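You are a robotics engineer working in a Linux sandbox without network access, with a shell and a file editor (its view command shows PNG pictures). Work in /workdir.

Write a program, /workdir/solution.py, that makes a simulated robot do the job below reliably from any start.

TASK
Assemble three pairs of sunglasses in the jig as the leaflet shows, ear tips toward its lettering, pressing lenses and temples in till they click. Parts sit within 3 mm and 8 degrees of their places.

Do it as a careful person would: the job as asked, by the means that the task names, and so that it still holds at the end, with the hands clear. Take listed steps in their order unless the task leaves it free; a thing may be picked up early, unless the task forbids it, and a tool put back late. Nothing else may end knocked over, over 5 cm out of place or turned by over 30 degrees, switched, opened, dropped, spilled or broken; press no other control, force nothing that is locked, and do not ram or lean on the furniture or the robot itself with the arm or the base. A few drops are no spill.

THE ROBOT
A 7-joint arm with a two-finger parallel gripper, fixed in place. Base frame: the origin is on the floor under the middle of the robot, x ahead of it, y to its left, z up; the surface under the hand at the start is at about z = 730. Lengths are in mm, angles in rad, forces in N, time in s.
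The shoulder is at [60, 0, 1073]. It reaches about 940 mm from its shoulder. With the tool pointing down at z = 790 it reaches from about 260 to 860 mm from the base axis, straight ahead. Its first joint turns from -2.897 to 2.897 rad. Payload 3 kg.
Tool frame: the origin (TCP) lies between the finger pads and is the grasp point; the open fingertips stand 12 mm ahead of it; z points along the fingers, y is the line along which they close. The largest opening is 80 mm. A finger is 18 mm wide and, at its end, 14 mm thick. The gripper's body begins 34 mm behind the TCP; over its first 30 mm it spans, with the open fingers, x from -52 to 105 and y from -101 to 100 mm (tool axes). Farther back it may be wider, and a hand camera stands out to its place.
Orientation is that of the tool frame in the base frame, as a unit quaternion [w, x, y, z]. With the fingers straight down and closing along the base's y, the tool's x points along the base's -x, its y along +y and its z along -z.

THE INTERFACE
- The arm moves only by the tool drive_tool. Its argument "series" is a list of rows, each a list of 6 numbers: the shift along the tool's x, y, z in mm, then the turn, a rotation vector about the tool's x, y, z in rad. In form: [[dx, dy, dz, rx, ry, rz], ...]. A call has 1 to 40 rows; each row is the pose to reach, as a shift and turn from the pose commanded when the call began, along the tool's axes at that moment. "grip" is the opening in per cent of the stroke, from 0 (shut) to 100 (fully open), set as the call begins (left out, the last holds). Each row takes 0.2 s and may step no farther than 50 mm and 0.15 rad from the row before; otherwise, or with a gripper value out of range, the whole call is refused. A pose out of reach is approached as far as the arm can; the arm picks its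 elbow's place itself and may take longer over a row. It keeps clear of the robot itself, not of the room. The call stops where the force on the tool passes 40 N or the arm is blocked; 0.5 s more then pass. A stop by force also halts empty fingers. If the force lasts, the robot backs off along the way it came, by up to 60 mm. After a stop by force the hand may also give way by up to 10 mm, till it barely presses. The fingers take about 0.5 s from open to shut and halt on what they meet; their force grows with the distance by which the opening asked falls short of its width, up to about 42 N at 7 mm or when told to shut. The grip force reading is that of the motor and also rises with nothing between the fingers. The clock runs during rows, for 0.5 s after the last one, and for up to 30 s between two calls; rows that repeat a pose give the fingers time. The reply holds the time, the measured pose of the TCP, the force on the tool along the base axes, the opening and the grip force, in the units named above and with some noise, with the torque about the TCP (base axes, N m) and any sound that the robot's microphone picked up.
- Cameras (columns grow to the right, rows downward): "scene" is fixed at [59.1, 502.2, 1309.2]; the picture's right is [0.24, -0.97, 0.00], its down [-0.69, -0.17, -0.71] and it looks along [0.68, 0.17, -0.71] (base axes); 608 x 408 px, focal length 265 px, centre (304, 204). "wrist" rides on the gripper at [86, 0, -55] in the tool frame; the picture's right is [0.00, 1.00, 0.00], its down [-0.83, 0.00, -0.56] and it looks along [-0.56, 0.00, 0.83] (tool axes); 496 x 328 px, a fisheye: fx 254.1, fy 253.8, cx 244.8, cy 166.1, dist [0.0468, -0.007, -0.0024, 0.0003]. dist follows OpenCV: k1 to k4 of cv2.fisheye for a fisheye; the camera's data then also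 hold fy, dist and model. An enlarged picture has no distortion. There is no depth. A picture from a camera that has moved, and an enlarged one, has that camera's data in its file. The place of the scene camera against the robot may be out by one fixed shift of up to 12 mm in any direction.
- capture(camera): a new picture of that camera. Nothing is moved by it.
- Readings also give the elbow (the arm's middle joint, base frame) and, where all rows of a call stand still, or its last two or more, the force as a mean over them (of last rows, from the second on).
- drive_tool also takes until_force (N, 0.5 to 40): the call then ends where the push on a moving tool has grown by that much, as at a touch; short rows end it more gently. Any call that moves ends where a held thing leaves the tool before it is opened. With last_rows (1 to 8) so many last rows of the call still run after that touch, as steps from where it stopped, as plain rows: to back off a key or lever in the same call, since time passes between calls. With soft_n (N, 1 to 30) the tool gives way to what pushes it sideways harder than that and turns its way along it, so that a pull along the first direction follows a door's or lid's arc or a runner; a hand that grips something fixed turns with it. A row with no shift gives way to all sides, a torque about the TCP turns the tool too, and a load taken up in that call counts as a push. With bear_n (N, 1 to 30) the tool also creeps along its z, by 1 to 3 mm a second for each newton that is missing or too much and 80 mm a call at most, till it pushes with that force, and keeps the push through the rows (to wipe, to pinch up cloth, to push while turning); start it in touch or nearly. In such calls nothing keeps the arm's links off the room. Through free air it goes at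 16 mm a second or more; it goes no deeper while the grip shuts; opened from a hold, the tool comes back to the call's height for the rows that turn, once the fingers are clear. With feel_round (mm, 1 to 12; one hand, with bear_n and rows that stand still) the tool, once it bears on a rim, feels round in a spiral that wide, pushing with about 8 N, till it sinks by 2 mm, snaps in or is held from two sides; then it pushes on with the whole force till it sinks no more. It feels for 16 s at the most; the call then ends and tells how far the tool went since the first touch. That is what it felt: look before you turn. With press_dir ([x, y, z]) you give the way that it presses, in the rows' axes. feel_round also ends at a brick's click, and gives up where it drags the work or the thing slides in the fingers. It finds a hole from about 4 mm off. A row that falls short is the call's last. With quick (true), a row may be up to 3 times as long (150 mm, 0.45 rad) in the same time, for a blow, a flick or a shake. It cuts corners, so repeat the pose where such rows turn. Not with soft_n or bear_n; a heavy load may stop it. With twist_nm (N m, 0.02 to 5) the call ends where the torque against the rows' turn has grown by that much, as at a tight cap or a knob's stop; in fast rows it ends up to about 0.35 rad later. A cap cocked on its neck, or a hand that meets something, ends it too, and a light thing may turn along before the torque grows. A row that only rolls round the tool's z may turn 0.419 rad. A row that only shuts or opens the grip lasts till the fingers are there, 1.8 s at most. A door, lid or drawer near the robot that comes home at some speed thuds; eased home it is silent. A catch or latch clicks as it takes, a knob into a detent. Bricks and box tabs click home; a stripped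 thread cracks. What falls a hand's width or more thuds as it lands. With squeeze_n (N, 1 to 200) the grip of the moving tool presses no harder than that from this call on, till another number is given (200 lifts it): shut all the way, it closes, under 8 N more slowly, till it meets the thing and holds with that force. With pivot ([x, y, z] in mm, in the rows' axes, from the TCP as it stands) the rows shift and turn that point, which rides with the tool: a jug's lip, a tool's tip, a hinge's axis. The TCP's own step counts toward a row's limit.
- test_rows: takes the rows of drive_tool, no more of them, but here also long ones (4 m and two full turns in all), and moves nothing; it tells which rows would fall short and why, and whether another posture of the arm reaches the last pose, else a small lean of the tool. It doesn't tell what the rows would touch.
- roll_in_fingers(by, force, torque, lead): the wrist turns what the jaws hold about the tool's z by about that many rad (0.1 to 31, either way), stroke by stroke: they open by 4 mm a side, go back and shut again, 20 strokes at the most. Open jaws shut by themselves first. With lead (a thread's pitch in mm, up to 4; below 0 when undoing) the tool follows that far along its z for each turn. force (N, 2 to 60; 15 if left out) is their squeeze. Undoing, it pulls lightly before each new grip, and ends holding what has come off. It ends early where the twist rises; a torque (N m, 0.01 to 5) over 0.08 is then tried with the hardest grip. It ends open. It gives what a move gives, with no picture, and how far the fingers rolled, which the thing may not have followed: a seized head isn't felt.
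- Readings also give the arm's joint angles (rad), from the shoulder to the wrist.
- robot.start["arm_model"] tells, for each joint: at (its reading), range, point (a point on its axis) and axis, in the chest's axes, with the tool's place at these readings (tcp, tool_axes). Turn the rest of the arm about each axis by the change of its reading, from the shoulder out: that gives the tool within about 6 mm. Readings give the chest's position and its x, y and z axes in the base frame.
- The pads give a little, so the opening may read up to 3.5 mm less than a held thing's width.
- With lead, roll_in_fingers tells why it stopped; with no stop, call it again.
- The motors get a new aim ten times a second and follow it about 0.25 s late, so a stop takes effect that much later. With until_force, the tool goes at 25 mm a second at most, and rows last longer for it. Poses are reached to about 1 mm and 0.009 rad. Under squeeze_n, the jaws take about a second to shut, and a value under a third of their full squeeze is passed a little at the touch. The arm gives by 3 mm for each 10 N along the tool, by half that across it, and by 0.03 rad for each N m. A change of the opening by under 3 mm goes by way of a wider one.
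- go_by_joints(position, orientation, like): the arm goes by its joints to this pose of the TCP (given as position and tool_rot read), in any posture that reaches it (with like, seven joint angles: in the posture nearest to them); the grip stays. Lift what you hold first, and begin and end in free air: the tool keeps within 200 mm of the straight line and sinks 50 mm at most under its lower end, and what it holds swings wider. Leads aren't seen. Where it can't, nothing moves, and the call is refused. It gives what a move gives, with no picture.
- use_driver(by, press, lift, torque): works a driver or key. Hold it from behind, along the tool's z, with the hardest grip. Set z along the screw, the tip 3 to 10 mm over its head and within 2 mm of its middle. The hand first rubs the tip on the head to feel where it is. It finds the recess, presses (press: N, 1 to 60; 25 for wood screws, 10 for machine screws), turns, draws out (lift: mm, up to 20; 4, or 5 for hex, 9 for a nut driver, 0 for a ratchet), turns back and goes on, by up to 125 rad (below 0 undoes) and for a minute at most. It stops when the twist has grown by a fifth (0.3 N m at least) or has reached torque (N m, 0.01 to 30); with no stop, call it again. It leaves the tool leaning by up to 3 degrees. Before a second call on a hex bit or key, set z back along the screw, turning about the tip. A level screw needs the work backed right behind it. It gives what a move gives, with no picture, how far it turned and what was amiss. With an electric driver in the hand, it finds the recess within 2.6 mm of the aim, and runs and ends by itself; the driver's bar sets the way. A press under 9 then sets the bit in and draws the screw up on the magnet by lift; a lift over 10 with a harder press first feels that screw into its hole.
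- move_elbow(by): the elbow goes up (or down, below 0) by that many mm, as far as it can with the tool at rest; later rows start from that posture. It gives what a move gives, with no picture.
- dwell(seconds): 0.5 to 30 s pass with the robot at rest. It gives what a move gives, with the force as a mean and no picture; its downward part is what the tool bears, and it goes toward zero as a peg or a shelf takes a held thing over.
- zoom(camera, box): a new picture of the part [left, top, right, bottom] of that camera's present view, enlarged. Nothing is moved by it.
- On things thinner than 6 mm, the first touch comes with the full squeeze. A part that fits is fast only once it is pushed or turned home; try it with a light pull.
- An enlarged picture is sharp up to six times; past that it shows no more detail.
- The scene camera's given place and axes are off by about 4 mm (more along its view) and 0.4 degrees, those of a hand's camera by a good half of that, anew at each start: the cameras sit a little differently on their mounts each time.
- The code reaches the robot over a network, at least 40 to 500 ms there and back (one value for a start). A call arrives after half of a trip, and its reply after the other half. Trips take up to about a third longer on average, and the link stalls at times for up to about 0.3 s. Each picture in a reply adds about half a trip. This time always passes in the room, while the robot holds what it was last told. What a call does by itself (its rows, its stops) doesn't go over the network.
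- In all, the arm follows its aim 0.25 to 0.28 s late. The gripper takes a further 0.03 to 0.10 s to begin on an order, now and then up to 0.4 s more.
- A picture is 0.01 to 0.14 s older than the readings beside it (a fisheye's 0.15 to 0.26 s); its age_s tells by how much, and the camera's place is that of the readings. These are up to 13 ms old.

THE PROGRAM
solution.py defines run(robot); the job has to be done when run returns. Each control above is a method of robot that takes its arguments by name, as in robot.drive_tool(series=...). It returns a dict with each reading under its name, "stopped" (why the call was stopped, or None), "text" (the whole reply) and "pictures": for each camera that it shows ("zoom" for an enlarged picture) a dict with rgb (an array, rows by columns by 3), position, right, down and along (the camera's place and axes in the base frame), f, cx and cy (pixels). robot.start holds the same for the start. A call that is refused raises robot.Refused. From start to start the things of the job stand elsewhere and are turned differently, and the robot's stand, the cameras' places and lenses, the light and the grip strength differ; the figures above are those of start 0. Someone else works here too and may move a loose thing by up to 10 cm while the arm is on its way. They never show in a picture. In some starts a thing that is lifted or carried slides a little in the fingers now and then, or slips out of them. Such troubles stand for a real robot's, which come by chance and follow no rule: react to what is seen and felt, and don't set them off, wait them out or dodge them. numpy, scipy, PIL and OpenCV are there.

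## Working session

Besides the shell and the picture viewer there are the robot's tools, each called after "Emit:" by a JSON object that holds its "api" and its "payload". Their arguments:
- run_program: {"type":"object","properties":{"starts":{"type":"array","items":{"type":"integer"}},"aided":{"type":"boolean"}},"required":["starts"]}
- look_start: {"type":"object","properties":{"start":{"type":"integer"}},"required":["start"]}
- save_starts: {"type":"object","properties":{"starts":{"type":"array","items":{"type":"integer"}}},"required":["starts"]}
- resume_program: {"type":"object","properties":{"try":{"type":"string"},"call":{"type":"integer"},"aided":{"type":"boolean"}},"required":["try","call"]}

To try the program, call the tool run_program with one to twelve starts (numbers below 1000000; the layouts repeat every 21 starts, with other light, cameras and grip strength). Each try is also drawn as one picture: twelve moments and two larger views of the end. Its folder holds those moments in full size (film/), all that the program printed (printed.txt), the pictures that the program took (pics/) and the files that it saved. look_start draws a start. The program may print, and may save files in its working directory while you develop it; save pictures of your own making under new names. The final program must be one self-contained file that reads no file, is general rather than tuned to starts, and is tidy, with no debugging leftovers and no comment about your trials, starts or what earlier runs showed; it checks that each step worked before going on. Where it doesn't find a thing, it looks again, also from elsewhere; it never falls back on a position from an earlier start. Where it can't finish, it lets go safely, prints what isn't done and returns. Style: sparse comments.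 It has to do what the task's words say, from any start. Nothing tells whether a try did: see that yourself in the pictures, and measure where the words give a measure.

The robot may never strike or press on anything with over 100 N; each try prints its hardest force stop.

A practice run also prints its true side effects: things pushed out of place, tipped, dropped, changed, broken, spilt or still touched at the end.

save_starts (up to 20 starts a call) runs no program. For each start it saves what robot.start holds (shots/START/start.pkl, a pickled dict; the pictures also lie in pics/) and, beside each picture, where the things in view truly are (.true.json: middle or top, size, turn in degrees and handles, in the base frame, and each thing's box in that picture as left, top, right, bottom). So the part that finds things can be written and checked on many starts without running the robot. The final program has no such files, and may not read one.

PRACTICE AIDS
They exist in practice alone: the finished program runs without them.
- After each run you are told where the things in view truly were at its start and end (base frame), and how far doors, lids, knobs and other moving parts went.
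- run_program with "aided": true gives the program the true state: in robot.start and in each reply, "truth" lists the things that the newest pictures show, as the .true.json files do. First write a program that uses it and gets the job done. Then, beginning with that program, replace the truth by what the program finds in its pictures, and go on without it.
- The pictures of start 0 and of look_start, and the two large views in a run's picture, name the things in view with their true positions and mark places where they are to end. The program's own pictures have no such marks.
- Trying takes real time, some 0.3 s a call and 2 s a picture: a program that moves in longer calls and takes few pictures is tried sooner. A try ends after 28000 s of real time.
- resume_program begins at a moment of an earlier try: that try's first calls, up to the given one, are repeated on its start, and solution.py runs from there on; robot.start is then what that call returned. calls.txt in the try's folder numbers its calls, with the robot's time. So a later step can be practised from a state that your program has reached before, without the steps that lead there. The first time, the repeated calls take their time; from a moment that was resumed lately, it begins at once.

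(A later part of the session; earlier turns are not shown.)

```bash
cd /workdir; cat src/c_arm.py src/d_parts.py
```

```text
# ---------------------------------------------------------------- the arm

class Trouble(Exception):
    """A step did not work out."""


def bearing_of(T):
    return np.degrees(np.arctan2(T[1, 3], T[0, 3] - SHOULDER[0]))


def hand_angles(T):
    """Lean (about base x and y) and yaw of a tool pose, the yaw within the wrist's range."""
    upright = pose(axes=(T @ DOWN)[:3, :3])
    middle = 45 + bearing_of(T)
    yaw = middle + wrapped(yaw_of(upright) - middle)
    return np.r_[np.degrees(to_row(upright @ turn(z=-yaw))[3:5]), yaw]


def hand_pose(position, lean_x=0.0, lean_y=0.0, yaw=0.0):
    return pose(position) @ turn(lean_x, lean_y) @ turn(z=yaw) @ DOWN


def path(A, B, step):
    a, b = (np.r_[T[:3, 3], hand_angles(T)] for T in (A, B))
    count = int(max(norm((b - a)[:3]) / step, norm((b - a)[3:]) / 7)) + 1
    return [hand_pose(v[:3], *v[3:]) for v in np.linspace(a, b, count + 1)[1:]]


def wrist_of(T):
    """Where the wrist stands in the tool frame."""
    inward = carry(inv(T), SHOULDER)[:2]
    return np.r_[88 * inward / norm(inward), -207]


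def in_reach(T, limit=706):
    stretch = norm(carry(T, wrist_of(T)) - SHOULDER)
    return 250 < stretch < limit and abs(hand_angles(T)[2] - bearing_of(T) - 45) < 148


def hand_boxes(T, opening):
    """Boxes that hold the hand, in the tool frame: low corner, high corner and the gap to keep."""
    y, wrist = opening / 2, wrist_of(T)
    finger = [(-8.5, y, -9, 8.5, y + 14, 12, 0.8), (-11, y + 6, -22, 11, y + 28, -9, 4),
              (-12, y + 15, -34, 12, y + 42, -22, 6)]
    other = [(x0, -y1, z0, x1, -y0, z1, gap) for x0, y0, z0, x1, y1, z1, gap in finger]
    body = [(-31, -101, -130, 31, 101, -34, 10), (-52, -35, -110, 0, 35, -55, 10),
            (30, -22, -110, 105, 22, -38, 10), (-55, -55, -260, 55, 55, -110, 10), (*(wrist - 50), *(wrist + 50), 10)]
    return np.array(finger + other + body)


def crowding(T, boxes, obstacles):
    """Largest share of a box's gap that obstacles (x, y, z, radius) or the table take: 1 is a touch."""
    lo, hi, gap = boxes[:, :3], boxes[:, 3:6], boxes[:, 6]
    room = T[2, 3] + np.minimum(lo * T[2, :3], hi * T[2, :3]).sum(1) - TABLE
    close = obstacles[(obstacles[:, 2] + obstacles[:, 3] > TABLE + (room - gap).min())
                      & (abs(obstacles[:, :2] - T[:2, 3]).max(1) < 260)]
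    if len(close):
        points = carry(inv(T), close[:, :3]).T[:, None]
        outside = np.maximum(lo.T[..., None] - points, points - hi.T[..., None]).max(0)
        room = np.minimum(room, (outside - close[:, 3]).min(1))
    return max(0.0, (1 - room / gap).max())


class Arm:
    def __init__(self, robot):
        self.robot = robot
        self.clicks = 0
        self.note(robot.start)
        self.aim = self.at
        self.fisheye = robot.start["pictures"]["wrist"]
        self.mount = Mount(inv(self.at) @ camera_pose(self.fisheye))

    def note(self, reply):
        w, x, y, z = reply["tool_rot"]
        self.at = pose(reply["position"], Rotation.from_quat([x, y, z, w]).as_matrix())
        self.opening, self.joints, self.stopped = reply["gripper_width"], reply["joint angles"], reply["stopped"]
        sounds = " ".join(line for line in reply["text"].splitlines() if line.startswith("heard"))
        self.clicks += "snap" in sounds or "click" in sounds
        self.still = False

    def rest(self):
        if not self.still:
            self.note(self.robot.dwell(seconds=0.5))
            self.still = True

    def follow(self, poses, **options):
        rows = [to_row(inv(self.aim) @ T).tolist() for T in poses]
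        reply = self.robot.drive_tool(series=rows, **options)
        self.note(reply)
        cut_short = self.stopped or "short" in reply["text"]
        self.aim = self.at if cut_short else poses[-1]
        return not cut_short

    def line(self, T, step=40.0, **options):
        """Go straight to a pose; False where the move ended early."""
        poses = path(self.aim, T, step)
        return all(self.follow(poses[i:i + 24], **options) for i in range(0, len(poses), 24))

    def move(self, T, **options):
        if not self.line(T, **options) and (self.stopped or not near(self.at, T, 12, 5)):
            raise Trouble(self.stopped or "a pose is out of reach")

    def feel(self, T, force, step=1.2):
        """Creep to a pose; False where something resists on the way."""
        return self.line(T, step, until_force=force, soft_n=30)

    def settle(self, T):
        """A short joint move, which ends nearer to its goal than rows do."""
        x, y, z, w = Rotation.from_matrix(T[:3, :3]).as_quat().tolist()
        self.note(self.robot.go_by_joints(position=T[:3, 3].tolist(), orientation=[w, x, y, z], like=self.joints))
        self.aim = self.at if self.stopped else T
        if self.stopped:
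            raise Trouble(self.stopped)

    def align(self, goal, held, tolerance):
        """Bring a pose that rides with the tool over its goal, sideways within a tolerance."""
        T, tries, nudge = goal @ inv(held), [], np.zeros(2)
        for k in range(5):
            self.settle(shift(*nudge, 0.35 * k) @ T)
            self.rest()
            error = (self.at @ held - goal)[:2, 3]
            if norm(error) < tolerance:
                return
            tries.append((norm(error), self.aim))
            nudge = 0.5 * (nudge - error)
        self.settle(min(tries, key=lambda t: t[0])[1])

    def grip(self, opening, squeeze=200):
        self.follow([self.aim], grip=float(np.clip(opening / 0.8, 0, 100)), squeeze_n=squeeze)
        return self.opening

    def look(self, point, radius):
        """An enlarged picture of what lies within a radius of a point."""
        self.rest()
        eye = self.fisheye
        q = carry(inv(self.at @ self.mount.given @ self.mount.error), point)
        angle = np.arctan2(norm(q[:2]), q[2])
        angle *= 1 + sum(k * angle ** (2 * i + 2) for i, k in enumerate(eye["dist"]))
        size = np.array(eye["rgb"].shape[1::-1])
        half = min(eye["f"] * np.arctan(radius / norm(q)), size[1] / 2)
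        centre = ([eye["cx"], eye["cy"]] + eye["f"] * angle * q[:2] / (norm(q[:2]) + 1e-9)).clip(half, size - half)
        reply = self.robot.zoom(camera="wrist", box=np.r_[centre - half, centre + half].tolist())
        return View(reply["pictures"]["zoom"], self.mount, self.opening)


# ---------------------------------------------------------------- the parts

# A tool pose in the part's frame. Only from a final grasp can the part be fitted; others lay it aside.
Grasp = namedtuple("Grasp", "pose opening cost final")


def pinch(tips, yaw, lean=0.0):
    return pose(tips) @ turn(z=yaw) @ turn(y=lean) @ DOWN @ shift(z=-FINGERTIP)


def headings(span, step):
    return [turn(z=a) for a in np.arange(0, span, step)]


class Part:
    symmetries = [np.eye(4)]

    def __init__(self, name, colour, shape):
        self.name, self.colour, self.shape = name, colour, shape
        self.pose, self.done, self.failures = None, False, 0
        self.failed_grasps = []

    def visible(self, T):
        """The shape to look for when the part rests at a pose."""
        return self.shape

    def middle(self, T=None):
        return carry(self.pose if T is None else T, self.shape.middle)

    def refit(self, T, views, slack, reaches=(10, 7, 5, 3, 3)):
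        views = [view for view in views if view.shows(self.middle(T))]
        return fit(self.visible(T), T, views, slack, reaches) if len(views) > 1 else (T, 0.0)


class Frame(Part):
    squeeze = 25

    def __init__(self, colour):
        super().__init__(f"{colour} frame front", colour, frame_shape(colour, False))
        self.outside = frame_shape(colour, True)

    def visible(self, T):
        return self.outside if self.done else self.shape

    def guesses(self, views, jig):
        for height in (14, 5, 21, 30):
            yield [T @ shift(z=4) @ flip for T in spot(self.shape, views, TABLE + height, headings(180, 6), count=2)
                   for flip in headings(360, 180)]

    def grasps(self):
        found = [Grasp(pinch((0, 0, 0.6), yaw), 40, 0, True) for yaw in (90, -90)]
        for side, yaw, lean, extra in product((1, -1), (0, 90, -90), range(-30, 31, 10), (0, 2)):
            tips = (side * HINGE[0], HINGE[1], RIM_TOP + 0.7 + extra)
            found.append(Grasp(pinch(tips, yaw + 90 - 90 * side, lean), 22, abs(lean) / 100 + extra / 8, False))
        return found


class Lens(Part):
    squeeze = 18

    def __init__(self, colour):
        super().__init__(f"{LENS_TINTS[colour]} lens", colour, lens_shape(colour))
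        self.round = RIMS[colour][0] == RIMS[colour][1]
        self.symmetries = headings(360, 30 if self.round else 180)
        self.places = [shift(side * EYE, 0, LEDGE + 0.5) for side in (-1, 1)]

    def spots(self, views, height, count):
        lies = [turn(z=90)] if self.round else headings(180, 10)
        return spot(self.shape, views, TABLE + height + LENS_THICK / 2, lies, 1.5, count)

    def guesses(self, views, jig):
        for height in (POST_TOP, 0, 13, 6, 18):
            yield self.spots(views, height, 5)

    def grasps(self):
        a, b, _ = RIMS[self.colour]
        return [Grasp(spin @ pinch((0, 0, 0.9), yaw, lean), 2 * half + spare, abs(lean) / 100 + (10 - spare) / 20,
                      yaw == lean == 0)
                for spin, (yaw, half), lean, spare in product(self.symmetries, ((0, b), (90, a)), (0, -20, 20), (10, 4))]


class Temple(Part):
    squeeze = 200

    def __init__(self, colour):
        super().__init__(f"{colour} temple", colour, temple_shape(colour, 0))
        self.top = temple_shape(colour, 38)
        self.places = [shift(side * HINGE[0], HINGE[1], HINGE[2] - PEG) for side in (-1, 1)]

    def visible(self, T):
        return self.top if tilt_of(T) < 20 else self.shape

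    def guesses(self, views, jig):
        ys, zs = TEMPLE_CUTS.reshape(-1, 2, 2).mean(1).T
        spine = [(0, np.interp(z, zs, ys), z) for z in range(44, 135, 10)]
        racked = shift(z=TABLE + RACK_FLOOR) @ turn(z=yaw_of(jig)) @ turn(x=1.5)
        yield [T @ racked for T in spot_upright(self.colour, views, carry(racked, spine))]

    def grasps(self):
        return [Grasp(pinch((0, -9, 120), 90, -lean) @ shift(z=FINGERTIP), 18, lean / 100, True)
                for lean in range(15, 51, 5)]


class Scene:
    """What is known of the jig, the parts and the things around them."""

    def __init__(self):
        self.jig, self.clutter = None, np.zeros((0, 4))
        self.frames = {colour: Frame(colour) for colour in STATIONS}
        self.lenses = [Lens(colour) for colour in STATIONS for _ in range(2)]
        self.temples = [Temple(colour) for colour in STATIONS for _ in range(2)]
        self.parts = [*self.frames.values(), *self.lenses, *self.temples]

    def find_jig(self, views):
        top = TABLE + JIG_SIZE[2]
        for T in spot(JIG, views, top, [turn(z=a) for a in range(-125, -55)], 3.0, 2):
            T[2, 3] = top
            T, score = fit(JIG, T, views, (10, 10, 0.03, 0.01, 0.01, 3), (12, 7, 4))
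            if score > 0.2:
                self.jig = T
                return

    def taken(self, part, T):
        return any(other is not part and other.name == part.name and other.pose is not None
                   and norm(other.middle() - part.middle(T)) < 15 for other in self.parts)

    def search(self, part, views):
        best = 0.5
        for guesses in part.guesses(views, self.jig):
            for guess in guesses:
                if abs(carry(inv(self.jig), part.middle(guess))[0]) > 450 or self.taken(part, guess):
                    continue
                T, score = part.refit(guess, views, (8, 8, 8, 20, 20, 10))
                if score > best and not self.taken(part, T):
                    part.pose, best = T, score
            log('search', part.name, round(best, 2), part.pose is not None and P6(part.pose))  # DEV
            if best > 0.66:
                return

    def update(self, views):
        for part in self.parts:
            if part.pose is not None:
                T, score = part.refit(part.pose, views, (3, 3, 3, 5, 5, 5), (6, 4, 3))
                log('confirm', part.name, part.done, round(score, 2), P6(inv(part.pose) @ T))  # DEV
                if not (part.done and score > 0.3 and near(T, part.pose, 4, 10)):
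                    part.pose, part.done = T if score > 0.6 else None, False
        for part in self.parts:
            if part.pose is None:
                part.failed_grasps = []
                self.search(part, views)
        points = relief(views)
        points = points[cKDTree(self.models()[:, :3]).query(points)[0] > 12]
        # Low points are uncertain in height; tall ones may be the neck of something wider.
        self.clutter = np.c_[points, np.where(points[:, 2] > TABLE + 50, 12, -6)]

    def models(self, without=None):
        top = plane(np.linspace(JIG.lo[0], JIG.hi[0], 80), np.linspace(JIG.lo[1], JIG.hi[1], 12), 0).reshape(-1, 3)
        sets = [carry(self.jig, top)] + [carry(self.jig @ pose(place), PINS.points[::4]) for place in STATIONS.values()]
        for part in self.parts:
            if part is not without and part.pose is not None:
                sets.append(carry(part.pose, part.shape.sparse))
        points = np.vstack(sets)
        return np.c_[points, np.zeros(len(points))]

    def obstacles(self, without=None):
        return self.clutter if self.jig is None else np.vstack([self.clutter, self.models(without)])

    def seats(self, part):
        """The free places that a part may end in."""
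        if not isinstance(part, Frame):
            frame = self.frames[part.colour]
            return [frame.pose @ place for place in part.places
                    if frame.done and not self.taken(part, frame.pose @ place)]
        seat = self.jig @ pose(STATIONS[part.colour])
        for other in self.frames.values():
            if other is not part and other.pose is not None:
                if (abs(carry(inv(seat) @ other.pose, other.shape.sparse)[:, :2]) < part.shape.hi[:2] + 6).all(1).any():
                    return []
        return [seat]

    def spare_places(self, part):
        """Places on the table before the jig, where a part may be laid for a new grip."""
        return [self.jig @ shift(x, -240, -JIG_SIZE[2]) @ spin
                for x in range(-240, 241, 80) for spin in headings(360, 45)]
```

```bash
cd /workdir; cat src/e_job.py; cat dev/build.sh dev/hook.py
```

```text
# ---------------------------------------------------------------- the job

class Job:
    def __init__(self, robot):
        self.arm, self.scene = Arm(robot), Scene()
        self.calibrated = False
        self.part, self.held = None, None

    # Looking about

    def sweep(self, offset):
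        stops = [turn(z=bearing) @ hand_pose((480 - offset, 0, 1060)) for bearing in np.linspace(46, -24, 6)]
        stops += [turn(z=bearing) @ hand_pose((670 - offset, 0, 1030), 0, 15) for bearing in np.linspace(-30, 40, 7)]
        stops += [hand_pose((630 - offset, y + offset, 1000), 0, -20) for y in np.linspace(480, -270, 8)]
        self.travel(stops[0])
        self.arm.grip(80)
        views = []
        for T in stops:
            self.arm.move(T)
            views.append(self.arm.look(carry(T, (-75, 0, 310)), 205))
        return views

    def calibrate(self, views):
        """Measure the camera's mount by looking at the lenses from all sides."""
        scene, flat = self.scene, (10, 10, 0.03, 0.01, 0.01, 10)
        lenses = [(lens.shape, T) for lens in scene.lenses[::2] for T in lens.spots(views, POST_TOP, 2)]
        nearest = sorted((T[:3, 3] for _, T in lenses), key=lambda p: norm(p - scene.jig[:3, 3]))
        target, views = np.mean(nearest[:2], 0), list(views)
        for yaw, lean in ((-70, 0), (0, 22), (0, -22), (90, 0), (160, 0)):
            T = hand_pose(target, 0, lean, yaw) @ shift(-20, 0, -100)
            self.travel(T)
            views.append(self.arm.look(target, 75))
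        scene.jig = calibrate(self.arm.mount, [(shape, T, flat, views) for shape, T in [(JIG, scene.jig)] + lenses])[0]
        self.calibrated = True
        log('mount', np.round(to_row(self.arm.mount.error), 4).tolist(), 'jig', P6(scene.jig))  # DEV

    def survey(self):
        scene = self.scene
        for offset in (0, 50):
            views = self.sweep(offset)
            if scene.jig is None:
                scene.find_jig(views)
            if scene.jig is None:
                continue
            if not self.calibrated:
                self.calibrate(views)
            scene.update(views)
            if all(part.pose is not None for part in scene.parts):
                return

    # Moving

    def crowding(self, T, opening, obstacles, part=None, held=None, gap=0.0):
        boxes = hand_boxes(T, opening)
        boxes[:, 6] = boxes[:, 6].clip(gap)
        worst = crowding(T, boxes, obstacles)
        if part is not None:
            worst = max(worst, crowding(T @ held, np.r_[part.shape.lo, part.shape.hi, 14][None], obstacles))
        return worst

    def travel(self, T):
        """Go up, across and down, no higher than the things on the way ask for."""
        arm, obstacles = self.arm, self.scene.obstacles(self.part)
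        lowest = max(arm.aim[2, 3], T[2, 3])
        for z in np.arange(lowest, max(lowest, TABLE + 320) + 1, 12):
            up, over = (shift(z=z - P[2, 3]) @ P for P in (arm.aim, T))
            if all(self.crowding(P, arm.opening, obstacles, self.part, self.held, 12) < 0.2 for P in path(up, over, 15)):
                break
        for P in (up, over, T):
            if not near(arm.aim, P, 0.5, 0.3):
                arm.move(P, step=30 if self.part else 45)

    def plan(self, part):
        """The best grasp and goal: a seat if one can be reached, else a spare place."""
        around, others = self.scene.obstacles(), self.scene.obstacles(part)
        picks = []
        for grasp in part.grasps():
            T = part.pose @ grasp.pose
            way = [T, T @ shift(z=-45), shift(z=60) @ T @ shift(z=-45)]
            if T[2, 2] < -0.6 and all(in_reach(P) for P in way):
                tight = max(self.crowding(P, grasp.opening, around) for P in way)
                tried = sum(near(grasp.pose, G, 5, 15) for G in part.failed_grasps)
                picks.append((grasp.cost + 0.4 * tried + (1 + T[2, 2]) + tight ** 2, tight, grasp, T))
        picks.sort(key=lambda pick: pick[0])
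        options = []
        seats = [seat @ spin for seat in self.scene.seats(part) for spin in part.symmetries]
        for (cost, tight, grasp, T), seat in product([pick for pick in picks if pick[2].final], seats):
            P = seat @ grasp.pose
            if in_reach(P) and (not isinstance(part, Lens) or abs(P[:3, 1] @ self.scene.jig[:3, 0]) < 0.2):
                cost += self.crowding(shift(z=4) @ P, grasp.opening, others) ** 2
                options.append((cost + effort(T, P), tight, grasp, seat, True))
        if min((option[0] for option in options), default=np.inf) > DETOUR:
            for (cost, tight, grasp, T), place in product(picks[:4], self.scene.spare_places(part)):
                P = place @ grasp.pose
                if in_reach(P):
                    cost += 3 * self.crowding(shift(z=14) @ P, grasp.opening, others + [0, 0, 14, 10], part, inv(grasp.pose))
                    options.append((cost + effort(T, P) + DETOUR, tight, grasp, place, False))
        options = [option for option in options if option[1] < 3]
        if not options:
            raise Trouble("no way to grasp it")
        best = min(options, key=lambda option: option[0])  # DEV
        log('plan', part.name, np.round(best[:2], 2), P6(best[2].pose), np.round(hand_angles(part.pose @ best[2].pose)), P6(best[3]), best[4])  # DEV
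        return min(options, key=lambda option: option[0])[2:]

    # Holding

    def pick(self, part, grasp):
        arm = self.arm
        arm.grip(grasp.opening)
        self.travel(part.pose @ grasp.pose @ shift(z=-45))
        shape = part.visible(part.pose)
        T, score = fit(shape, part.pose, [arm.look(part.middle(), shape.radius + 12)], (2, 0.3, 0.15, 0.3, 0.5, 0.5)
                       if isinstance(part, Temple) else (3, 3, 0.1, 0.5, 0.5, 3))
        log('before pick', round(score, 2), P6(inv(part.pose) @ T))  # DEV
        if score < 0.5 or not near(T, part.pose, 8, 10):
            raise Trouble("it is not where it was")
        part.pose, T = T, T @ grasp.pose
        part.failed_grasps.append(grasp.pose)
        clear = 36 if isinstance(part, Temple) else 14
        arm.settle(T @ shift(z=-clear))
        if not arm.feel(T, 4, clear / 9) and not near(arm.at, T, 2, 3):
            arm.move(T @ shift(z=-45))
            raise Trouble("the fingers met something")
        if arm.grip(0, part.squeeze) < 1.5:
            raise Trouble("the fingers shut on nothing")
        self.part, self.held, self.origin = part, inv(arm.at) @ part.pose, part.pose
        part.pose = None
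        if isinstance(part, Temple):
            arm.move(shift(z=48) @ arm.aim, step=8, soft_n=3)
            arm.move(pose(-60 * self.scene.jig[:3, 1]) @ arm.aim, step=20)
        else:
            arm.move(shift(z=25) @ arm.aim, step=8, soft_n=30)
        self.inspect()

    def inspect(self):
        """Measure how the part lies in the fingers."""
        arm, part = self.arm, self.part
        if arm.opening < 1.5:
            raise Trouble("it slipped out of the fingers")
        T = arm.at @ self.held
        if isinstance(part, Temple):
            views = [arm.look(carry(T, (0, 0, 15)), 38), arm.look(carry(T, (0, -10, 118)), 28)]
        else:
            views = [arm.look(part.middle(T), part.shape.radius + 14)]
        best, least = None, 0.45
        for angle in (0, 8, -8, 20, -20):
            found, score = fit(part.shape, arm.at @ turn(y=angle) @ self.held, views, (3, 3, 3, 5, 5, 5))
            if score > least:
                best, least = found, score
            if least > 0.7:
                break
        log('in hand', round(least, 2), angle, best is not None and P6(inv(T) @ best))  # DEV
        if best is None:
            raise Trouble("it can't be made out in the fingers")
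        self.held = inv(arm.at) @ best
        return views

    def release(self):
        arm = self.arm
        self.part.pose, self.part = arm.at @ self.held, None
        arm.grip(arm.opening + 9)
        arm.move(arm.aim @ shift(z=-45), step=12, soft_n=30)

    def lay(self, place):
        arm = self.arm
        self.travel(shift(z=20) @ place @ inv(self.held))
        if arm.feel(shift(z=-8) @ place @ inv(self.held), 3, 2):
            raise Trouble("there is nothing to lay it on")
        self.release()

    # Fitting

    def track_frame(self, colour, views):
        """Refresh the pose of a frame front in the jig; gives how it changed."""
        frame = self.scene.frames[colour]
        T, score = fit(frame.outside, frame.pose, views, (2, 2, 0.01, 0.01, 0.01, 0.15), (12, 7, 4, 3))
        log('frame', round(score, 2), P6(inv(frame.pose) @ T))  # DEV
        if score < 0.3 or not near(T, frame.pose, 4, 3):
            raise Trouble("its frame front has moved")
        change, frame.pose = T @ inv(frame.pose), T
        return change

    def fit_frame(self, frame, seat):
        arm = self.arm
        self.travel(shift(z=22) @ seat @ inv(self.held))
        arm.settle(shift(z=11) @ seat @ inv(self.held))
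        views = self.inspect()
        pins, score = fit(PINS, seat, views, (2, 0.01, 0.01, 0.01, 0.01, 0.01), (8, 5, 3))
        log('pins', round(score, 2), P6(inv(seat) @ pins))  # DEV
        if score > 0.3 and near(pins, seat, 2.5, 1):
            seat = pins
        arm.align(shift(z=7) @ seat, self.held, 0.6)
        arm.feel(shift(z=-2) @ seat @ inv(self.held), 4)
        log('down', P6(inv(seat) @ arm.at @ self.held))  # DEV
        self.release()
        self.check_frame(frame, seat)

    def check_frame(self, frame, seat):
        views = [self.arm.look(seat[:3, 3], 88)]
        T, score = fit(frame.shape, frame.pose, views, (3, 3, 3, 5, 5, 5))
        log('laid', round(score, 2), P6(inv(seat) @ T))  # DEV
        hinges = carry(inv(seat) @ T, [HINGE, HINGE * [-1, 1, 1]]) - [HINGE, HINGE * [-1, 1, 1]]
        if score < 0.5 or abs(hinges).max() > 2.3:
            raise Trouble("it does not lie between the pins")
        frame.pose, frame.done = seat, True
        self.track_frame(frame.colour, views)

    def fit_lens(self, lens, seat):
        arm, clicks = self.arm, self.arm.clicks
        self.travel(shift(z=28) @ seat @ inv(self.held))
        arm.settle(shift(z=14) @ seat @ inv(self.held))
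        self.inspect()
        seat = self.track_frame(lens.colour, [arm.look(seat[:3, 3], 48)]) @ seat
        arm.align(shift(z=5) @ seat, self.held, 0.35)
        arm.feel(shift(z=-1) @ seat @ inv(self.held), 3, 0.8)
        log('down', P6(inv(seat) @ arm.at @ self.held))  # DEV
        self.release()
        T, score = fit(lens.shape, seat, [arm.look(seat[:3, 3], 38)], (3, 3, 3, 5, 5, 5))
        log('laid', round(score, 2), P6(inv(seat) @ T))  # DEV
        if score < 0.35 or not near(T, seat, 4.5, 10):
            raise Trouble("it does not lie in its rim")
        lens.pose = T
        arm.grip(0)
        top = hand_pose(carry(seat, (0, 0, LENS_THICK + FINGERTIP)), yaw=hand_angles(arm.aim)[2])
        arm.settle(shift(z=6) @ top)
        lens.done = self.press(top, clicks)
        arm.move(shift(z=30) @ top, step=12, soft_n=30)
        if not lens.done:
            raise Trouble("it did not click")
        lens.pose = seat

    def fit_temple(self, temple, seat):
        arm, clicks = self.arm, self.arm.clicks
        self.travel(shift(z=PEG + 22) @ seat @ inv(self.held))
        self.inspect()
        for across, along in ((0, 0), (0, 0), (0, 1.2), (0, -1.2), (0.8, 0), (-0.8, 0)):
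            arm.settle(shift(z=PEG + 7) @ seat @ inv(self.held))
            seat = self.track_frame(temple.colour, self.inspect()[:1]) @ seat
            aim = seat @ shift(across, along)
            arm.align(shift(z=PEG + 2) @ aim, self.held, 0.35)
            arm.feel(shift(z=-PEG - 3) @ arm.aim, 4, 0.9)
            height = (inv(seat) @ arm.at @ self.held)[2, 3]
            log('down', P6(inv(seat) @ arm.at @ self.held))  # DEV
            if height < PEG - 2 and self.press(shift(z=-height) @ arm.at, clicks):
                self.release()
                temple.pose, temple.done = seat, True
                return
            arm.move(shift(z=PEG + 7 - height) @ arm.aim, step=3, soft_n=30)
        raise Trouble("it did not go into its hinge")

    def press(self, home, clicks):
        for force in (8, 15, 24):
            if self.arm.clicks == clicks:
                self.arm.feel(shift(z=-1 - force / 3) @ home, force, 1)
        log('pressed', P6(inv(home) @ self.arm.at), self.arm.clicks - clicks)  # DEV
        return self.arm.clicks > clicks

    # The whole

    def next_part(self):
        scene = self.scene
        for group in (scene.frames.values(), scene.lenses, scene.temples):
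            todo = [part for part in group if not part.done and part.pose is not None and part.failures < 6
                    and (isinstance(part, Frame) or scene.seats(part))]
            if todo and group is scene.lenses:
                return todo[0]
            if todo and group is scene.temples:
                return max(todo, key=lambda part: part.pose[1, 3])
            if todo:
                return max(todo, key=lambda part: (len(scene.seats(part)), -part.failures, part.pose[2, 3]))
        return None

    def handle(self, part):
        grasp, goal, final = self.plan(part)
        self.pick(part, grasp)
        part.failed_grasps = []
        if not final:
            self.lay(goal)
            part.pose, _ = fit(part.shape, goal, [self.arm.look(part.middle(goal), 90)], (9, 9, 0.05, 0.1, 0.1, 9))
        elif isinstance(part, Frame):
            self.fit_frame(part, goal)
        elif isinstance(part, Lens):
            self.fit_lens(part, goal)
        else:
            self.fit_temple(part, goal)

    def let_go(self):
        """Put a part that is still in the fingers back where it came from."""
        if self.part is not None and self.arm.grip(0, self.part.squeeze) > 1.5:
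            self.lay(self.origin)
        self.part = None

    def work(self):
        self.survey()
        for _ in range(60):
            part = self.next_part()
            if part is None:
                self.survey()
                part = self.next_part()
            if part is None:
                return
            try:
                self.handle(part)
            except (Trouble, self.arm.robot.Refused) as trouble:
                print(f"{part.name}: {str(trouble).split(';')[0]}")
                log('TROUBLE', part.name, trouble)  # DEV
                part.failures += 1
                if sum(p.failures for p in self.scene.parts) > MAXFAIL: return  # DEV
                self.let_go()
                self.survey()


DETOUR = 1.5


def effort(A, B):
    return norm(A[:3, 3] - B[:3, 3]) / 4000 + abs(hand_angles(A)[2] - hand_angles(B)[2]) / 1000


def run(robot):
    job = Job(robot)
    job.work()
    missing = [part.name for part in job.scene.parts if not part.done]
    print("Not fitted: " + ", ".join(missing) if missing else "All three pairs are assembled.")
#!/bin/bash
# build.sh dev [maxfail] | final
cd /workdir
if [ "$1" = final ]; then cat src/*.py | grep -v '# DEV' > solution.py; else (cat src/*.py; echo "MAXFAIL=${2:-99}"; cat $3 dev/hook.py) > solution.py; fi
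python -m py_compile solution.py

# ---- dev hook
import pickle as _pk, time as _tm
class _Spy:
    def __init__(s, r):
        s.r = r; s.start = r.start; s.Refused = r.Refused; s.n = 0; s.f = open('trace.txt', 'w'); s.last = r.start; s.truth = r.start.get('truth')
        _pk.dump({k: v for k, v in r.start.items()}, open('start.pkl', 'wb'))
    def __getattr__(s, name):
        def call(**kw):
            s.n += 1
            try: r = getattr(s.r, name)(**kw)
            except s.r.Refused as e:
                print(s.n, name, 'REFUSED', e, file=s.f, flush=True); raise
            s.truth = r.get('truth')
            if name == 'zoom':
                z = dict(r['pictures']['zoom']); z['rgb'] = cv2.imencode('.jpg', z['rgb'], [1, 97, cv2.IMWRITE_JPEG_SAMPLING_FACTOR, cv2.IMWRITE_JPEG_SAMPLING_FACTOR_444])[1]
                with open('views.pkl', 'ab') as g: _pk.dump(dict(z, n=s.n, w=s.last['gripper_width'], truth=r.get('truth')), g)
                print(s.n, 'zoom', file=s.f, flush=True)
            elif 'position' in r:
                s.last = r
                ex = [l for l in r['text'].split('\n') if l.split(':')[0] not in ('clock', 'position', 'tool_rot', 'ft_force', 'wrist_torque', 'gripper_width', 'gripper_force', 'joint angles', 'elbow', 'chest position', 'chest axes', "joints allow a turn about the tool's z of")]
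                a = {k: (round(v, 1) if isinstance(v, float) else v) for k, v in kw.items() if k not in ('series', 'like', 'orientation', 'position')}
                tgt = np.round(kw['series'][-1][:3], 1).tolist() + [len(kw['series'])] if 'series' in kw else np.round(kw.get('position', 0), 1).tolist()
                print(s.n, name[:5], tgt, a or '', '->', r['position'], 'F', r['ft_force'], 'w', r['gripper_width'], r['gripper_force'], 't', r["clock"], [e[:45] for e in ex if not e.startswith("mean f")] or '', file=s.f, flush=True)
            return r
        return call
def log(*a): print('#', *a, file=SPY.f, flush=True)
def P6(T): return np.round(T[:3, 3], 2).tolist(), np.round(Rotation.from_matrix(T[:3, :3]).as_euler('ZYX', degrees=True), 2).tolist()
def truth(name): return [(t['centre'], t['yaw'], t['tilt'], t['foot_top_z']) for t in SPY.truth or [] if name in t['name']]
_run = run
def run(robot):
    global SPY
    SPY = _Spy(robot); t = _tm.process_time(); w = _tm.time()
    _run(SPY)
    log('cpu', _tm.process_time() - t, 'wall', _tm.time() - w)
```

```bash
cd /workdir; grep "^#" runs/014_start2/trace.txt | grep -v "confirm" | tr -d '[](),' | cut -c3-150 | grep -n -E "plan|TROUBLE" | head -40; echo; grep "^#" runs/014_start3/trace.txt | grep -v "confirm" | tr -d '[](),' | cut -c3-150 | head -50
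```

```text
18:plan blue frame front 0.19 0.18 0.0 0.0 12.9 -90.0 0.0 180.0 -0. -1. 64. 659.89 95.49 741.99 -89.97 0.0 -0.0 True
26:plan black frame front 0.6  0.65 0.0 0.0 12.9 90.0 0.0 -180.0 -0. -1. 48. 659.67 455.49 742.0 -89.97 0.0 -0.0 True
34:plan red frame front 1.05 0.88 0.0 0.0 12.9 90.0 0.0 -180.0  -1. -20.  15. 659.78 275.49 741.99 -89.97 0.0 -0.0 True
36:TROUBLE red frame front it is not where it was
38:plan red frame front 0.73 0.66 0.0 0.0 12.9 90.0 0.0 -180.0  -0. -20.   0. 659.78 275.49 741.99 -89.97 0.0 -0.0 True
46:plan green lens 0.04 0.   0.0 0.0 13.2 180.0 0.0 180.0  0. -0. 93. 659.89 420.87 743.99 90.05 -0.0 0.0 True
54:plan green lens 1.53 0.   0.0 0.0 13.2 90.0 0.0 180.0 -0. -0.  3. 413.63 195.35 729.99 90.03 -0.0 0.0 False
57:plan green lens 0.1 0.  0.0 0.0 13.2 180.0 0.0 180.0 -0. -0. 90. 659.57 489.37 743.99 90.03 -0.0 0.0 True
65:plan grey lens 0.03 0.   0.0 0.0 13.2 180.0 0.0 180.0 -0. -0. 91. 659.76 241.02 743.99 90.0 -0.0 0.0 True
73:plan grey lens 0.06 0.   0.0 0.0 13.2 180.0 0.0 180.0  0. -0. 90. 659.8 309.6 743.99 89.93 -0.0 0.0 True
81:plan orange lens 0.26 0.   0.0 0.0 13.2 180.0 0.0 180.0  0.  0. 93. 659.67 61.24 743.99 -89.97 0.0 -0.0 True
89:plan orange lens 1.54 0.   0.0 0.0 13.2 180.0 0.0 180.0 -1.  1. 93. 413.68 115.35 729.99 90.03 -0.0 0.0 False
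92:plan orange lens 1.5 0.  0.0 0.0 13.2 -90.0 0.0 180.0   0.   0. 180. 413.68 115.35 729.99 90.03 -0.0 0.0 False
95:plan orange lens 1.5 0.  0.0 0.0 13.2 -90.0 0.0 180.0   0.   0. 180. 413.68 115.35 729.99 90.03 -0.0 0.0 False
98:plan orange lens 1.5 0.  0.0 0.0 13.2 180.0 0.0 180.0  0.  0. 90. 413.68 115.35 729.99 90.03 -0.0 0.0 False
101:plan orange lens 1.5 0.  0.0 0.0 13.2 180.0 0.0 180.0  0.  0. 90. 413.68 115.35 729.99 90.03 -0.0 0.0 False
104:plan orange lens 1.5 0.  0.0 0.0 13.2 180.0 0.0 180.0  0.  0. 90. 413.68 115.35 729.99 90.03 -0.0 0.0 False
107:plan orange lens 1.5 0.  0.0 0.0 13.2 180.0 0.0 180.0  0.  0. 90. 413.68 115.35 729.99 90.03 -0.0 0.0 False
110:plan orange lens 1.5 0.  0.0 0.0 13.2 180.0 0.0 180.0  0.  0. 90. 413.68 115.35 729.99 90.03 -0.0 0.0 False
113:plan orange lens 1.5 0.  0.0 0.0 13.2 180.0 0.0 180.0  0.  0. 90. 413.68 115.35 729.99 90.03 -0.0 0.0 False
116:plan orange lens 1.5 0.  0.0 0.0 13.2 180.0 0.0 180.0  0.  0. 90. 413.68 115.35 729.99 90.03 -0.0 0.0 False
119:plan orange lens 1.5 0.  0.0 0.0 13.2 180.0 0.0 180.0  0.  0. 90. 413.68 115.35 729.99 90.03 -0.0 0.0 False
122:plan orange lens 1.5 0.  0.0 0.0 13.2 180.0 0.0 180.0  0.  0. 90. 413.68 115.35 729.99 90.03 -0.0 0.0 False
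125:plan orange lens 1.5 0.  0.0 0.0 13.2 180.0 0.0 180.0  0.  0. 90. 413.68 115.35 729.99 90.03 -0.0 0.0 False
128:plan orange lens 1.5 0.  0.0 0.0 13.2 180.0 0.0 180.0  0.  0. 90. 413.68 115.35 729.99 90.03 -0.0 0.0 False
131:plan orange lens 1.5 0.  0.0 0.0 13.2 180.0 0.0 180.0  0.  0. 90. 413.68 115.35 729.99 90.03 -0.0 0.0 False
134:plan orange lens 1.5 0.  0.0 0.0 13.2 -90.0 0.0 180.0   0.   0. 180. 413.68 115.35 729.99 90.03 -0.0 0.0 False
137:plan orange lens 1.5 0.  0.0 0.0 13.2 180.0 0.0 180.0  0.  0. 91. 413.68 115.35 729.99 90.03 -0.0 0.0 False
140:plan orange lens 1.5 0.  0.0 0.0 13.2 -90.0 0.0 180.0   0.   0. 180. 413.68 115.35 729.99 90.03 -0.0 0.0 False
143:plan orange lens 1.5 0.  0.0 0.0 13.2 180.0 0.0 180.0  0.  0. 91. 413.68 115.35 729.99 90.03 -0.0 0.0 False
146:plan orange lens 1.5 0.  0.0 0.0 13.2 180.0 0.0 180.0  0.  0. 90. 413.68 115.35 729.99 90.03 -0.0 0.0 False
149:plan orange lens 1.5 0.  0.0 0.0 13.2 180.0 0.0 180.0  0.  0. 90. 413.68 115.35 729.99 90.03 -0.0 0.0 False
152:plan orange lens 1.5 0.  0.0 0.0 13.2 180.0 0.0 180.0  0.  0. 90. 413.68 115.35 729.99 90.03 -0.0 0.0 False
155:plan orange lens 1.5 0.  0.0 0.0 13.2 180.0 0.0 180.0  0.  0. 90. 413.68 115.35 729.99 90.03 -0.0 0.0 False
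158:plan orange lens 1.5 0.  0.0 0.0 13.2 180.0 0.0 180.0  0.  0. 90. 413.68 115.35 729.99 90.03 -0.0 0.0 False
161:plan orange lens 1.5 0.  0.0 0.0 13.2 180.0 0.0 180.0  0.  0. 90. 413.68 115.35 729.99 90.03 -0.0 0.0 False
164:plan orange lens 1.5 0.  0.0 0.0 13.2 -90.0 0.0 180.0   0.   0. 180. 413.68 115.35 729.99 90.03 -0.0 0.0 False
167:plan orange lens 1.5 0.  0.0 0.0 13.2 180.0 0.0 180.0  0.  0. 91. 413.68 115.35 729.99 90.03 -0.0 0.0 False
170:plan orange lens 1.5 0.  0.0 0.0 13.2 180.0 0.0 180.0  0.  0. 90. 413.68 115.35 729.99 90.03 -0.0 0.0 False
173:plan orange lens 1.5 0.  0.0 0.0 13.2 -90.0 0.0 180.0   0.   0. 180. 413.68 115.35 729.99 90.03 -0.0 0.0 False

mount 0.0633 1.0118 3.0296 0.0002 -0.0021 -0.0027 jig 653.82 175.57 741.99 -90.0 0.0 -0.0
search black frame front 0.95 662.15 137.76 742.13 -69.51 0.0 -0.81
search red frame front 0.93 665.26 -33.87 741.68 107.29 -0.09 0.71
search blue frame front 0.82 758.48 442.31 739.12 56.54 0.45 -25.59
search green lens 1.0 479.48 56.44 752.46 77.38 0.07 -2.33
search green lens 0.98 531.2 290.88 751.93 77.75 -0.11 -0.51
search grey lens 0.94 548.45 369.05 752.0 89.76 -0.78 -0.27
search grey lens 0.87 496.45 134.61 752.22 90.33 -0.08 -0.57
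search orange lens 0.95 462.12 -21.73 752.83 78.5 -3.02 3.25
search orange lens 0.9 513.74 212.75 751.99 77.52 0.65 -2.28
search black temple 0.93 829.12 171.92 734.78 -91.98 -0.11 1.29
search black temple 0.9 822.24 -7.86 734.51 -92.01 -0.01 1.22
search red temple 0.94 824.39 51.84 734.35 -91.49 -0.22 1.17
search red temple 0.91 834.57 291.8 734.84 -91.43 -0.18 1.69
search blue temple 0.93 826.74 111.81 734.85 -91.87 -0.13 1.33
search blue temple 0.92 832.19 231.95 734.91 -92.03 -0.01 1.7
plan black frame front 1.58 0.   -68.7 9.0 17.8 -0.0 0.0 180.0  -0.   1. 110. 413.82 175.58 730.0 -90.0 0.0 -0.0 False
before pick 0.9 -0.27 -0.06 -0.02 0.01 -0.17 0.08
in hand 0.88 0 -0.03 0.58 -0.63 -0.18 0.29 0.76
plan red frame front 2.09 0.42 68.7 4.79 17.06 90.0 -20.0 -180.0 -6. 20. 17. 413.83 415.58 730.0 90.0 -0.0 0.0 False
before pick 0.95 0.25 -0.02 0.0 0.02 0.13 -0.11
TROUBLE red frame front stopped in row 4: the held thing left the tool; the commanded pose is now the measured one
search red frame front 0.94 661.0 -39.5 741.55 108.75 0.04 0.76
plan black frame front 1.04 0.98 0.0 0.0 12.9 -90.0 0.0 180.0 -0. -0.  0. 660.03 355.57 741.99 -90.0 0.0 -0.0 True
before pick 0.88 0.11 0.5 0.05 -0.16 -0.13 0.02
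in hand 0.91 0 -0.29 0.71 0.72 -0.06 0.2 -0.09
in hand 0.87 0 -0.22 -0.32 -0.23 -0.01 -0.03 -0.05
pins 0.34 0.05 0.0 0.0 -0.0 0.0 0.0
down -0.28 0.04 -0.41 -0.08 -0.01 0.07
laid 0.86 0.08 -0.03 -0.36 -0.08 -0.04 -0.45
frame 0.85 0.02 -0.26 -0.0 -0.03 0.0 -0.0
plan red frame front 2.23 0.42 68.7 2.85 16.15 90.0 -30.0 180.0 -10.  29.  19. 413.83 255.58 730.0 90.0 -0.0 0.0 False
before pick 0.97 0.19 0.08 -0.01 0.04 -0.1 -0.09
in hand 0.95 0 4.0 -1.58 -3.33 1.1 -1.96 -0.61
plan blue frame front 2.2 0.  -68.7 2.85 18.15 -90.0 30.0 -180.0   2.   4. 146. 413.83 415.58 730.0 -0.0 0.0 0.0 False
before pick 0.87 0.2 1.12 0.02 0.09 -0.65 -0.61
in hand 0.89 0 0.76 0.05 -2.3 -0.29 0.52 -1.52
plan blue frame front 1.5 0.  0.0 0.0 12.9 -90.0 0.0 180.0 -0.  0. 91. 413.83 415.58 730.0 -0.0 0.0 0.0 False
before pick 0.91 -0.07 0.36 -0.03 -0.05 -0.05 -0.3
in hand 0.93 0 0.11 0.61 -0.43 -0.07 0.04 0.36
plan blue frame front 1.5 0.  0.0 0.0 12.9 -90.0 0.0 180.0 -0. -0. 90. 413.83 415.58 730.0 -0.0 0.0 0.0 False
before pick 0.91 -0.07 0.16 -0.04 -0.04 -0.02 -0.34
in hand 0.93 0 0.06 0.81 -0.35 -0.16 -0.01 0.38
plan blue frame front 1.5 0.  -68.7 9.0 17.8 -0.0 0.0 180.0  -0.  -0. 180. 413.83 415.58 730.0 -0.0 0.0 0.0 False
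before pick 0.92 0.03 0.17 -0.02 0.02 -0.16 0.04
in hand 0.98 0 -0.23 -0.5 -0.63 -0.54 0.32 0.43
plan blue frame front 1.5 0.  -68.7 9.0 17.8 -0.0 0.0 180.0   0.  -0. 180. 413.83 415.58 730.0 -0.0 0.0 0.0 False
before pick 0.92 -0.07 -0.09 -0.01 0.02 -0.12 0.03
in hand 0.98 0 0.06 -0.3 -0.63 -0.28 0.3 0.39
plan blue frame front 1.5 0.  0.0 0.0 12.9 -90.0 0.0 180.0  0. -0. 90. 413.83 415.58 730.0 -0.0 0.0 0.0 False
```

```bash
cd /workdir; cat dev/lib.py dev/t5.py dev/vw.py; ls runs | tail -15; nproc
```

```text
import glob,sys,pickle,json
sys.path.insert(0,'/workdir/dev')
from vw import load
for _f in sorted(glob.glob('/workdir/src/*.py')): exec(compile(open(_f).read(),_f,'exec'))
def P6(T): return np.round(T[:3, 3], 2).tolist(), np.round(Rotation.from_matrix(T[:3, :3]).as_euler('ZYX', degrees=True), 2).tolist()
def views_of(run,err=None):
    V,start=load(run)
    w,x,y,z=start['tool_rot']; at=pose(start['position'],Rotation.from_quat([x,y,z,w]).as_matrix())
    if 'wrist' not in start['pictures']:
        start=pickle.load(open('/workdir/shots/0/start.pkl','rb')); w,x,y,z=start['tool_rot']; at=pose(start['position'],Rotation.from_quat([x,y,z,w]).as_matrix())
    m=Mount(inv(at)@camera_pose(start['pictures']['wrist']))
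    if err is not None: m.error=from_row(np.array(err))
    return {n:View(v,m,v['w']) for n,v in V.items()},m,V
ERR0=[-0.72,1.75,2.5,0.0047,-0.0028,0.002]
def draw(v,items,im=None):
    im=v.rgb[...,::-1].astype(np.uint8).copy() if im is None else im
    for k,(shape,T) in enumerate(items):
        p,n=v.outline(shape,T)
        if len(p):
            for u in v.project(carry(T,p)): cv2.circle(im,tuple(int(a) for a in np.round(u*8)),6,(0,255,0),-1,cv2.LINE_AA,3)
    return im
def show(ims,cols,h=None,out='/workdir/view/a.png'):
    h=h or ims[0].shape[0]
    ims=[cv2.resize(i,(int(i.shape[1]*h/i.shape[0]),h),interpolation=cv2.INTER_AREA) for i in ims]
    w=max(i.shape[1] for i in ims); M=np.zeros((-(-len(ims)//cols)*h,cols*w,3),np.uint8)
    for k,i in enumerate(ims): M[k//cols*h:k//cols*h+h,k%cols*w:k%cols*w+i.shape[1]]=i if i.ndim==3 else i[...,None]
    cv2.imwrite(out,M)
S12=(0,2,3,5,7,8,9,11,14,16,17,19)
def truths(raw):
    d={}
    for v in raw.values():
        for t in v['truth'] or []: d[(t['name'],tuple(t['centre']))]=t
    return list(d.values())
import time
exec(open('/workdir/dev/lib.py').read())
def log(*a): print('  ',*a)
ERR=pickle.load(open('dev/err.pkl','rb')); FR=pickle.load(open('dev/fr.pkl','rb'))
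JY=dict(zip(S12,(225,275,175,175,25,275,125,175,125,225,225,225)))
import os
CL=pickle.load(open('dev/cl.pkl','rb')) if os.path.exists('dev/cl.pkl') else {}
for st in S12:
    V,m,raw=views_of(f'012_start{st}',ERR[st]); vs=list(V.values())[:12]; tr=truths(raw)+json.load(open(f'shots/{st}/pics/000_scene.true.json'))['things']
    j=Job.__new__(Job); j.scene=sc=Scene(); sc.jig=shift(653.6,JY[st],742)@turn(z=-90)
    for c in STATIONS:
        sc.frames[c].pose=FR[st,c]
        ts=list({tuple(t['centre']):t for t in tr if t['name']==c+' temple'}.values())
        for p,t in zip([p for p in sc.temples if p.colour==c],ts): p.pose=shift(t['centre'][0]+12.6,t['centre'][1],736)@turn(z=t['yaw'])@turn(x=1.8)
    if st not in CL: CL[st]=relief(vs)
    P=CL[st]; P=P[cKDTree(sc.models()[:,:3]).query(P)[0]>12]; sc.clutter=np.c_[P,np.where(P[:,2]>780,12,-6)]
    print(st)
    for c in STATIONS:
        t=time.time()
        try:
            _l=log; log=lambda *a: print('  ',a[1][:5],a[2],np.round(a[3][0]),np.round(a[3][1]),a[4],np.round(a[5][0]),round(a[5][1][0]),a[6],end=' ')
            j.plan(sc.frames[c])
        except Trouble as e: print(c,e)
        print(round(time.time()-t,1))
pickle.dump(CL,open('dev/cl.pkl','wb'))
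import sys,pickle,cv2,numpy as np,glob
def load(run):
    d=glob.glob(f'/workdir/runs/{run}*')[0]; V={}
    with open(d+'/views.pkl','rb') as f:
        while True:
            try: z=pickle.load(f)
            except EOFError: break
            z['rgb']=cv2.imdecode(z['rgb'],1); V[z['n']]=z
    return V,pickle.load(open(d+'/start.pkl','rb'))
if __name__=='__main__':
    V,_=load(sys.argv[1]); cols,h=int(sys.argv[2]),int(sys.argv[3]); ns=[]
    for a in sys.argv[4:] or ['0-9999']:
        lo,hi=(a.split('-')*2)[:2]; ns+=[n for n in V if int(lo)<=n<=int(hi)]
    w=max(int(V[n]['rgb'].shape[1]*h/V[n]['rgb'].shape[0]) for n in ns)
    M=np.zeros((-(-len(ns)//cols)*h,cols*w,3),np.uint8)
    for k,n in enumerate(ns):
        i=V[n]['rgb'][...,::-1]; i=cv2.resize(i,(int(i.shape[1]*h/i.shape[0]),h),interpolation=cv2.INTER_AREA); cv2.putText(i,str(n),(2,14),0,.5,(0,255,255))
        M[k//cols*h:k//cols*h+h,k%cols*w:k%cols*w+i.shape[1]]=i
    cv2.imwrite('/workdir/view/a.png',M)
012_start7
012_start8
012_start9
013_start0
013_start7
014_start11
014_start14
014_start16
014_start17
014_start19
014_start2
014_start3
014_start5
014_start8
014_start9
2
```

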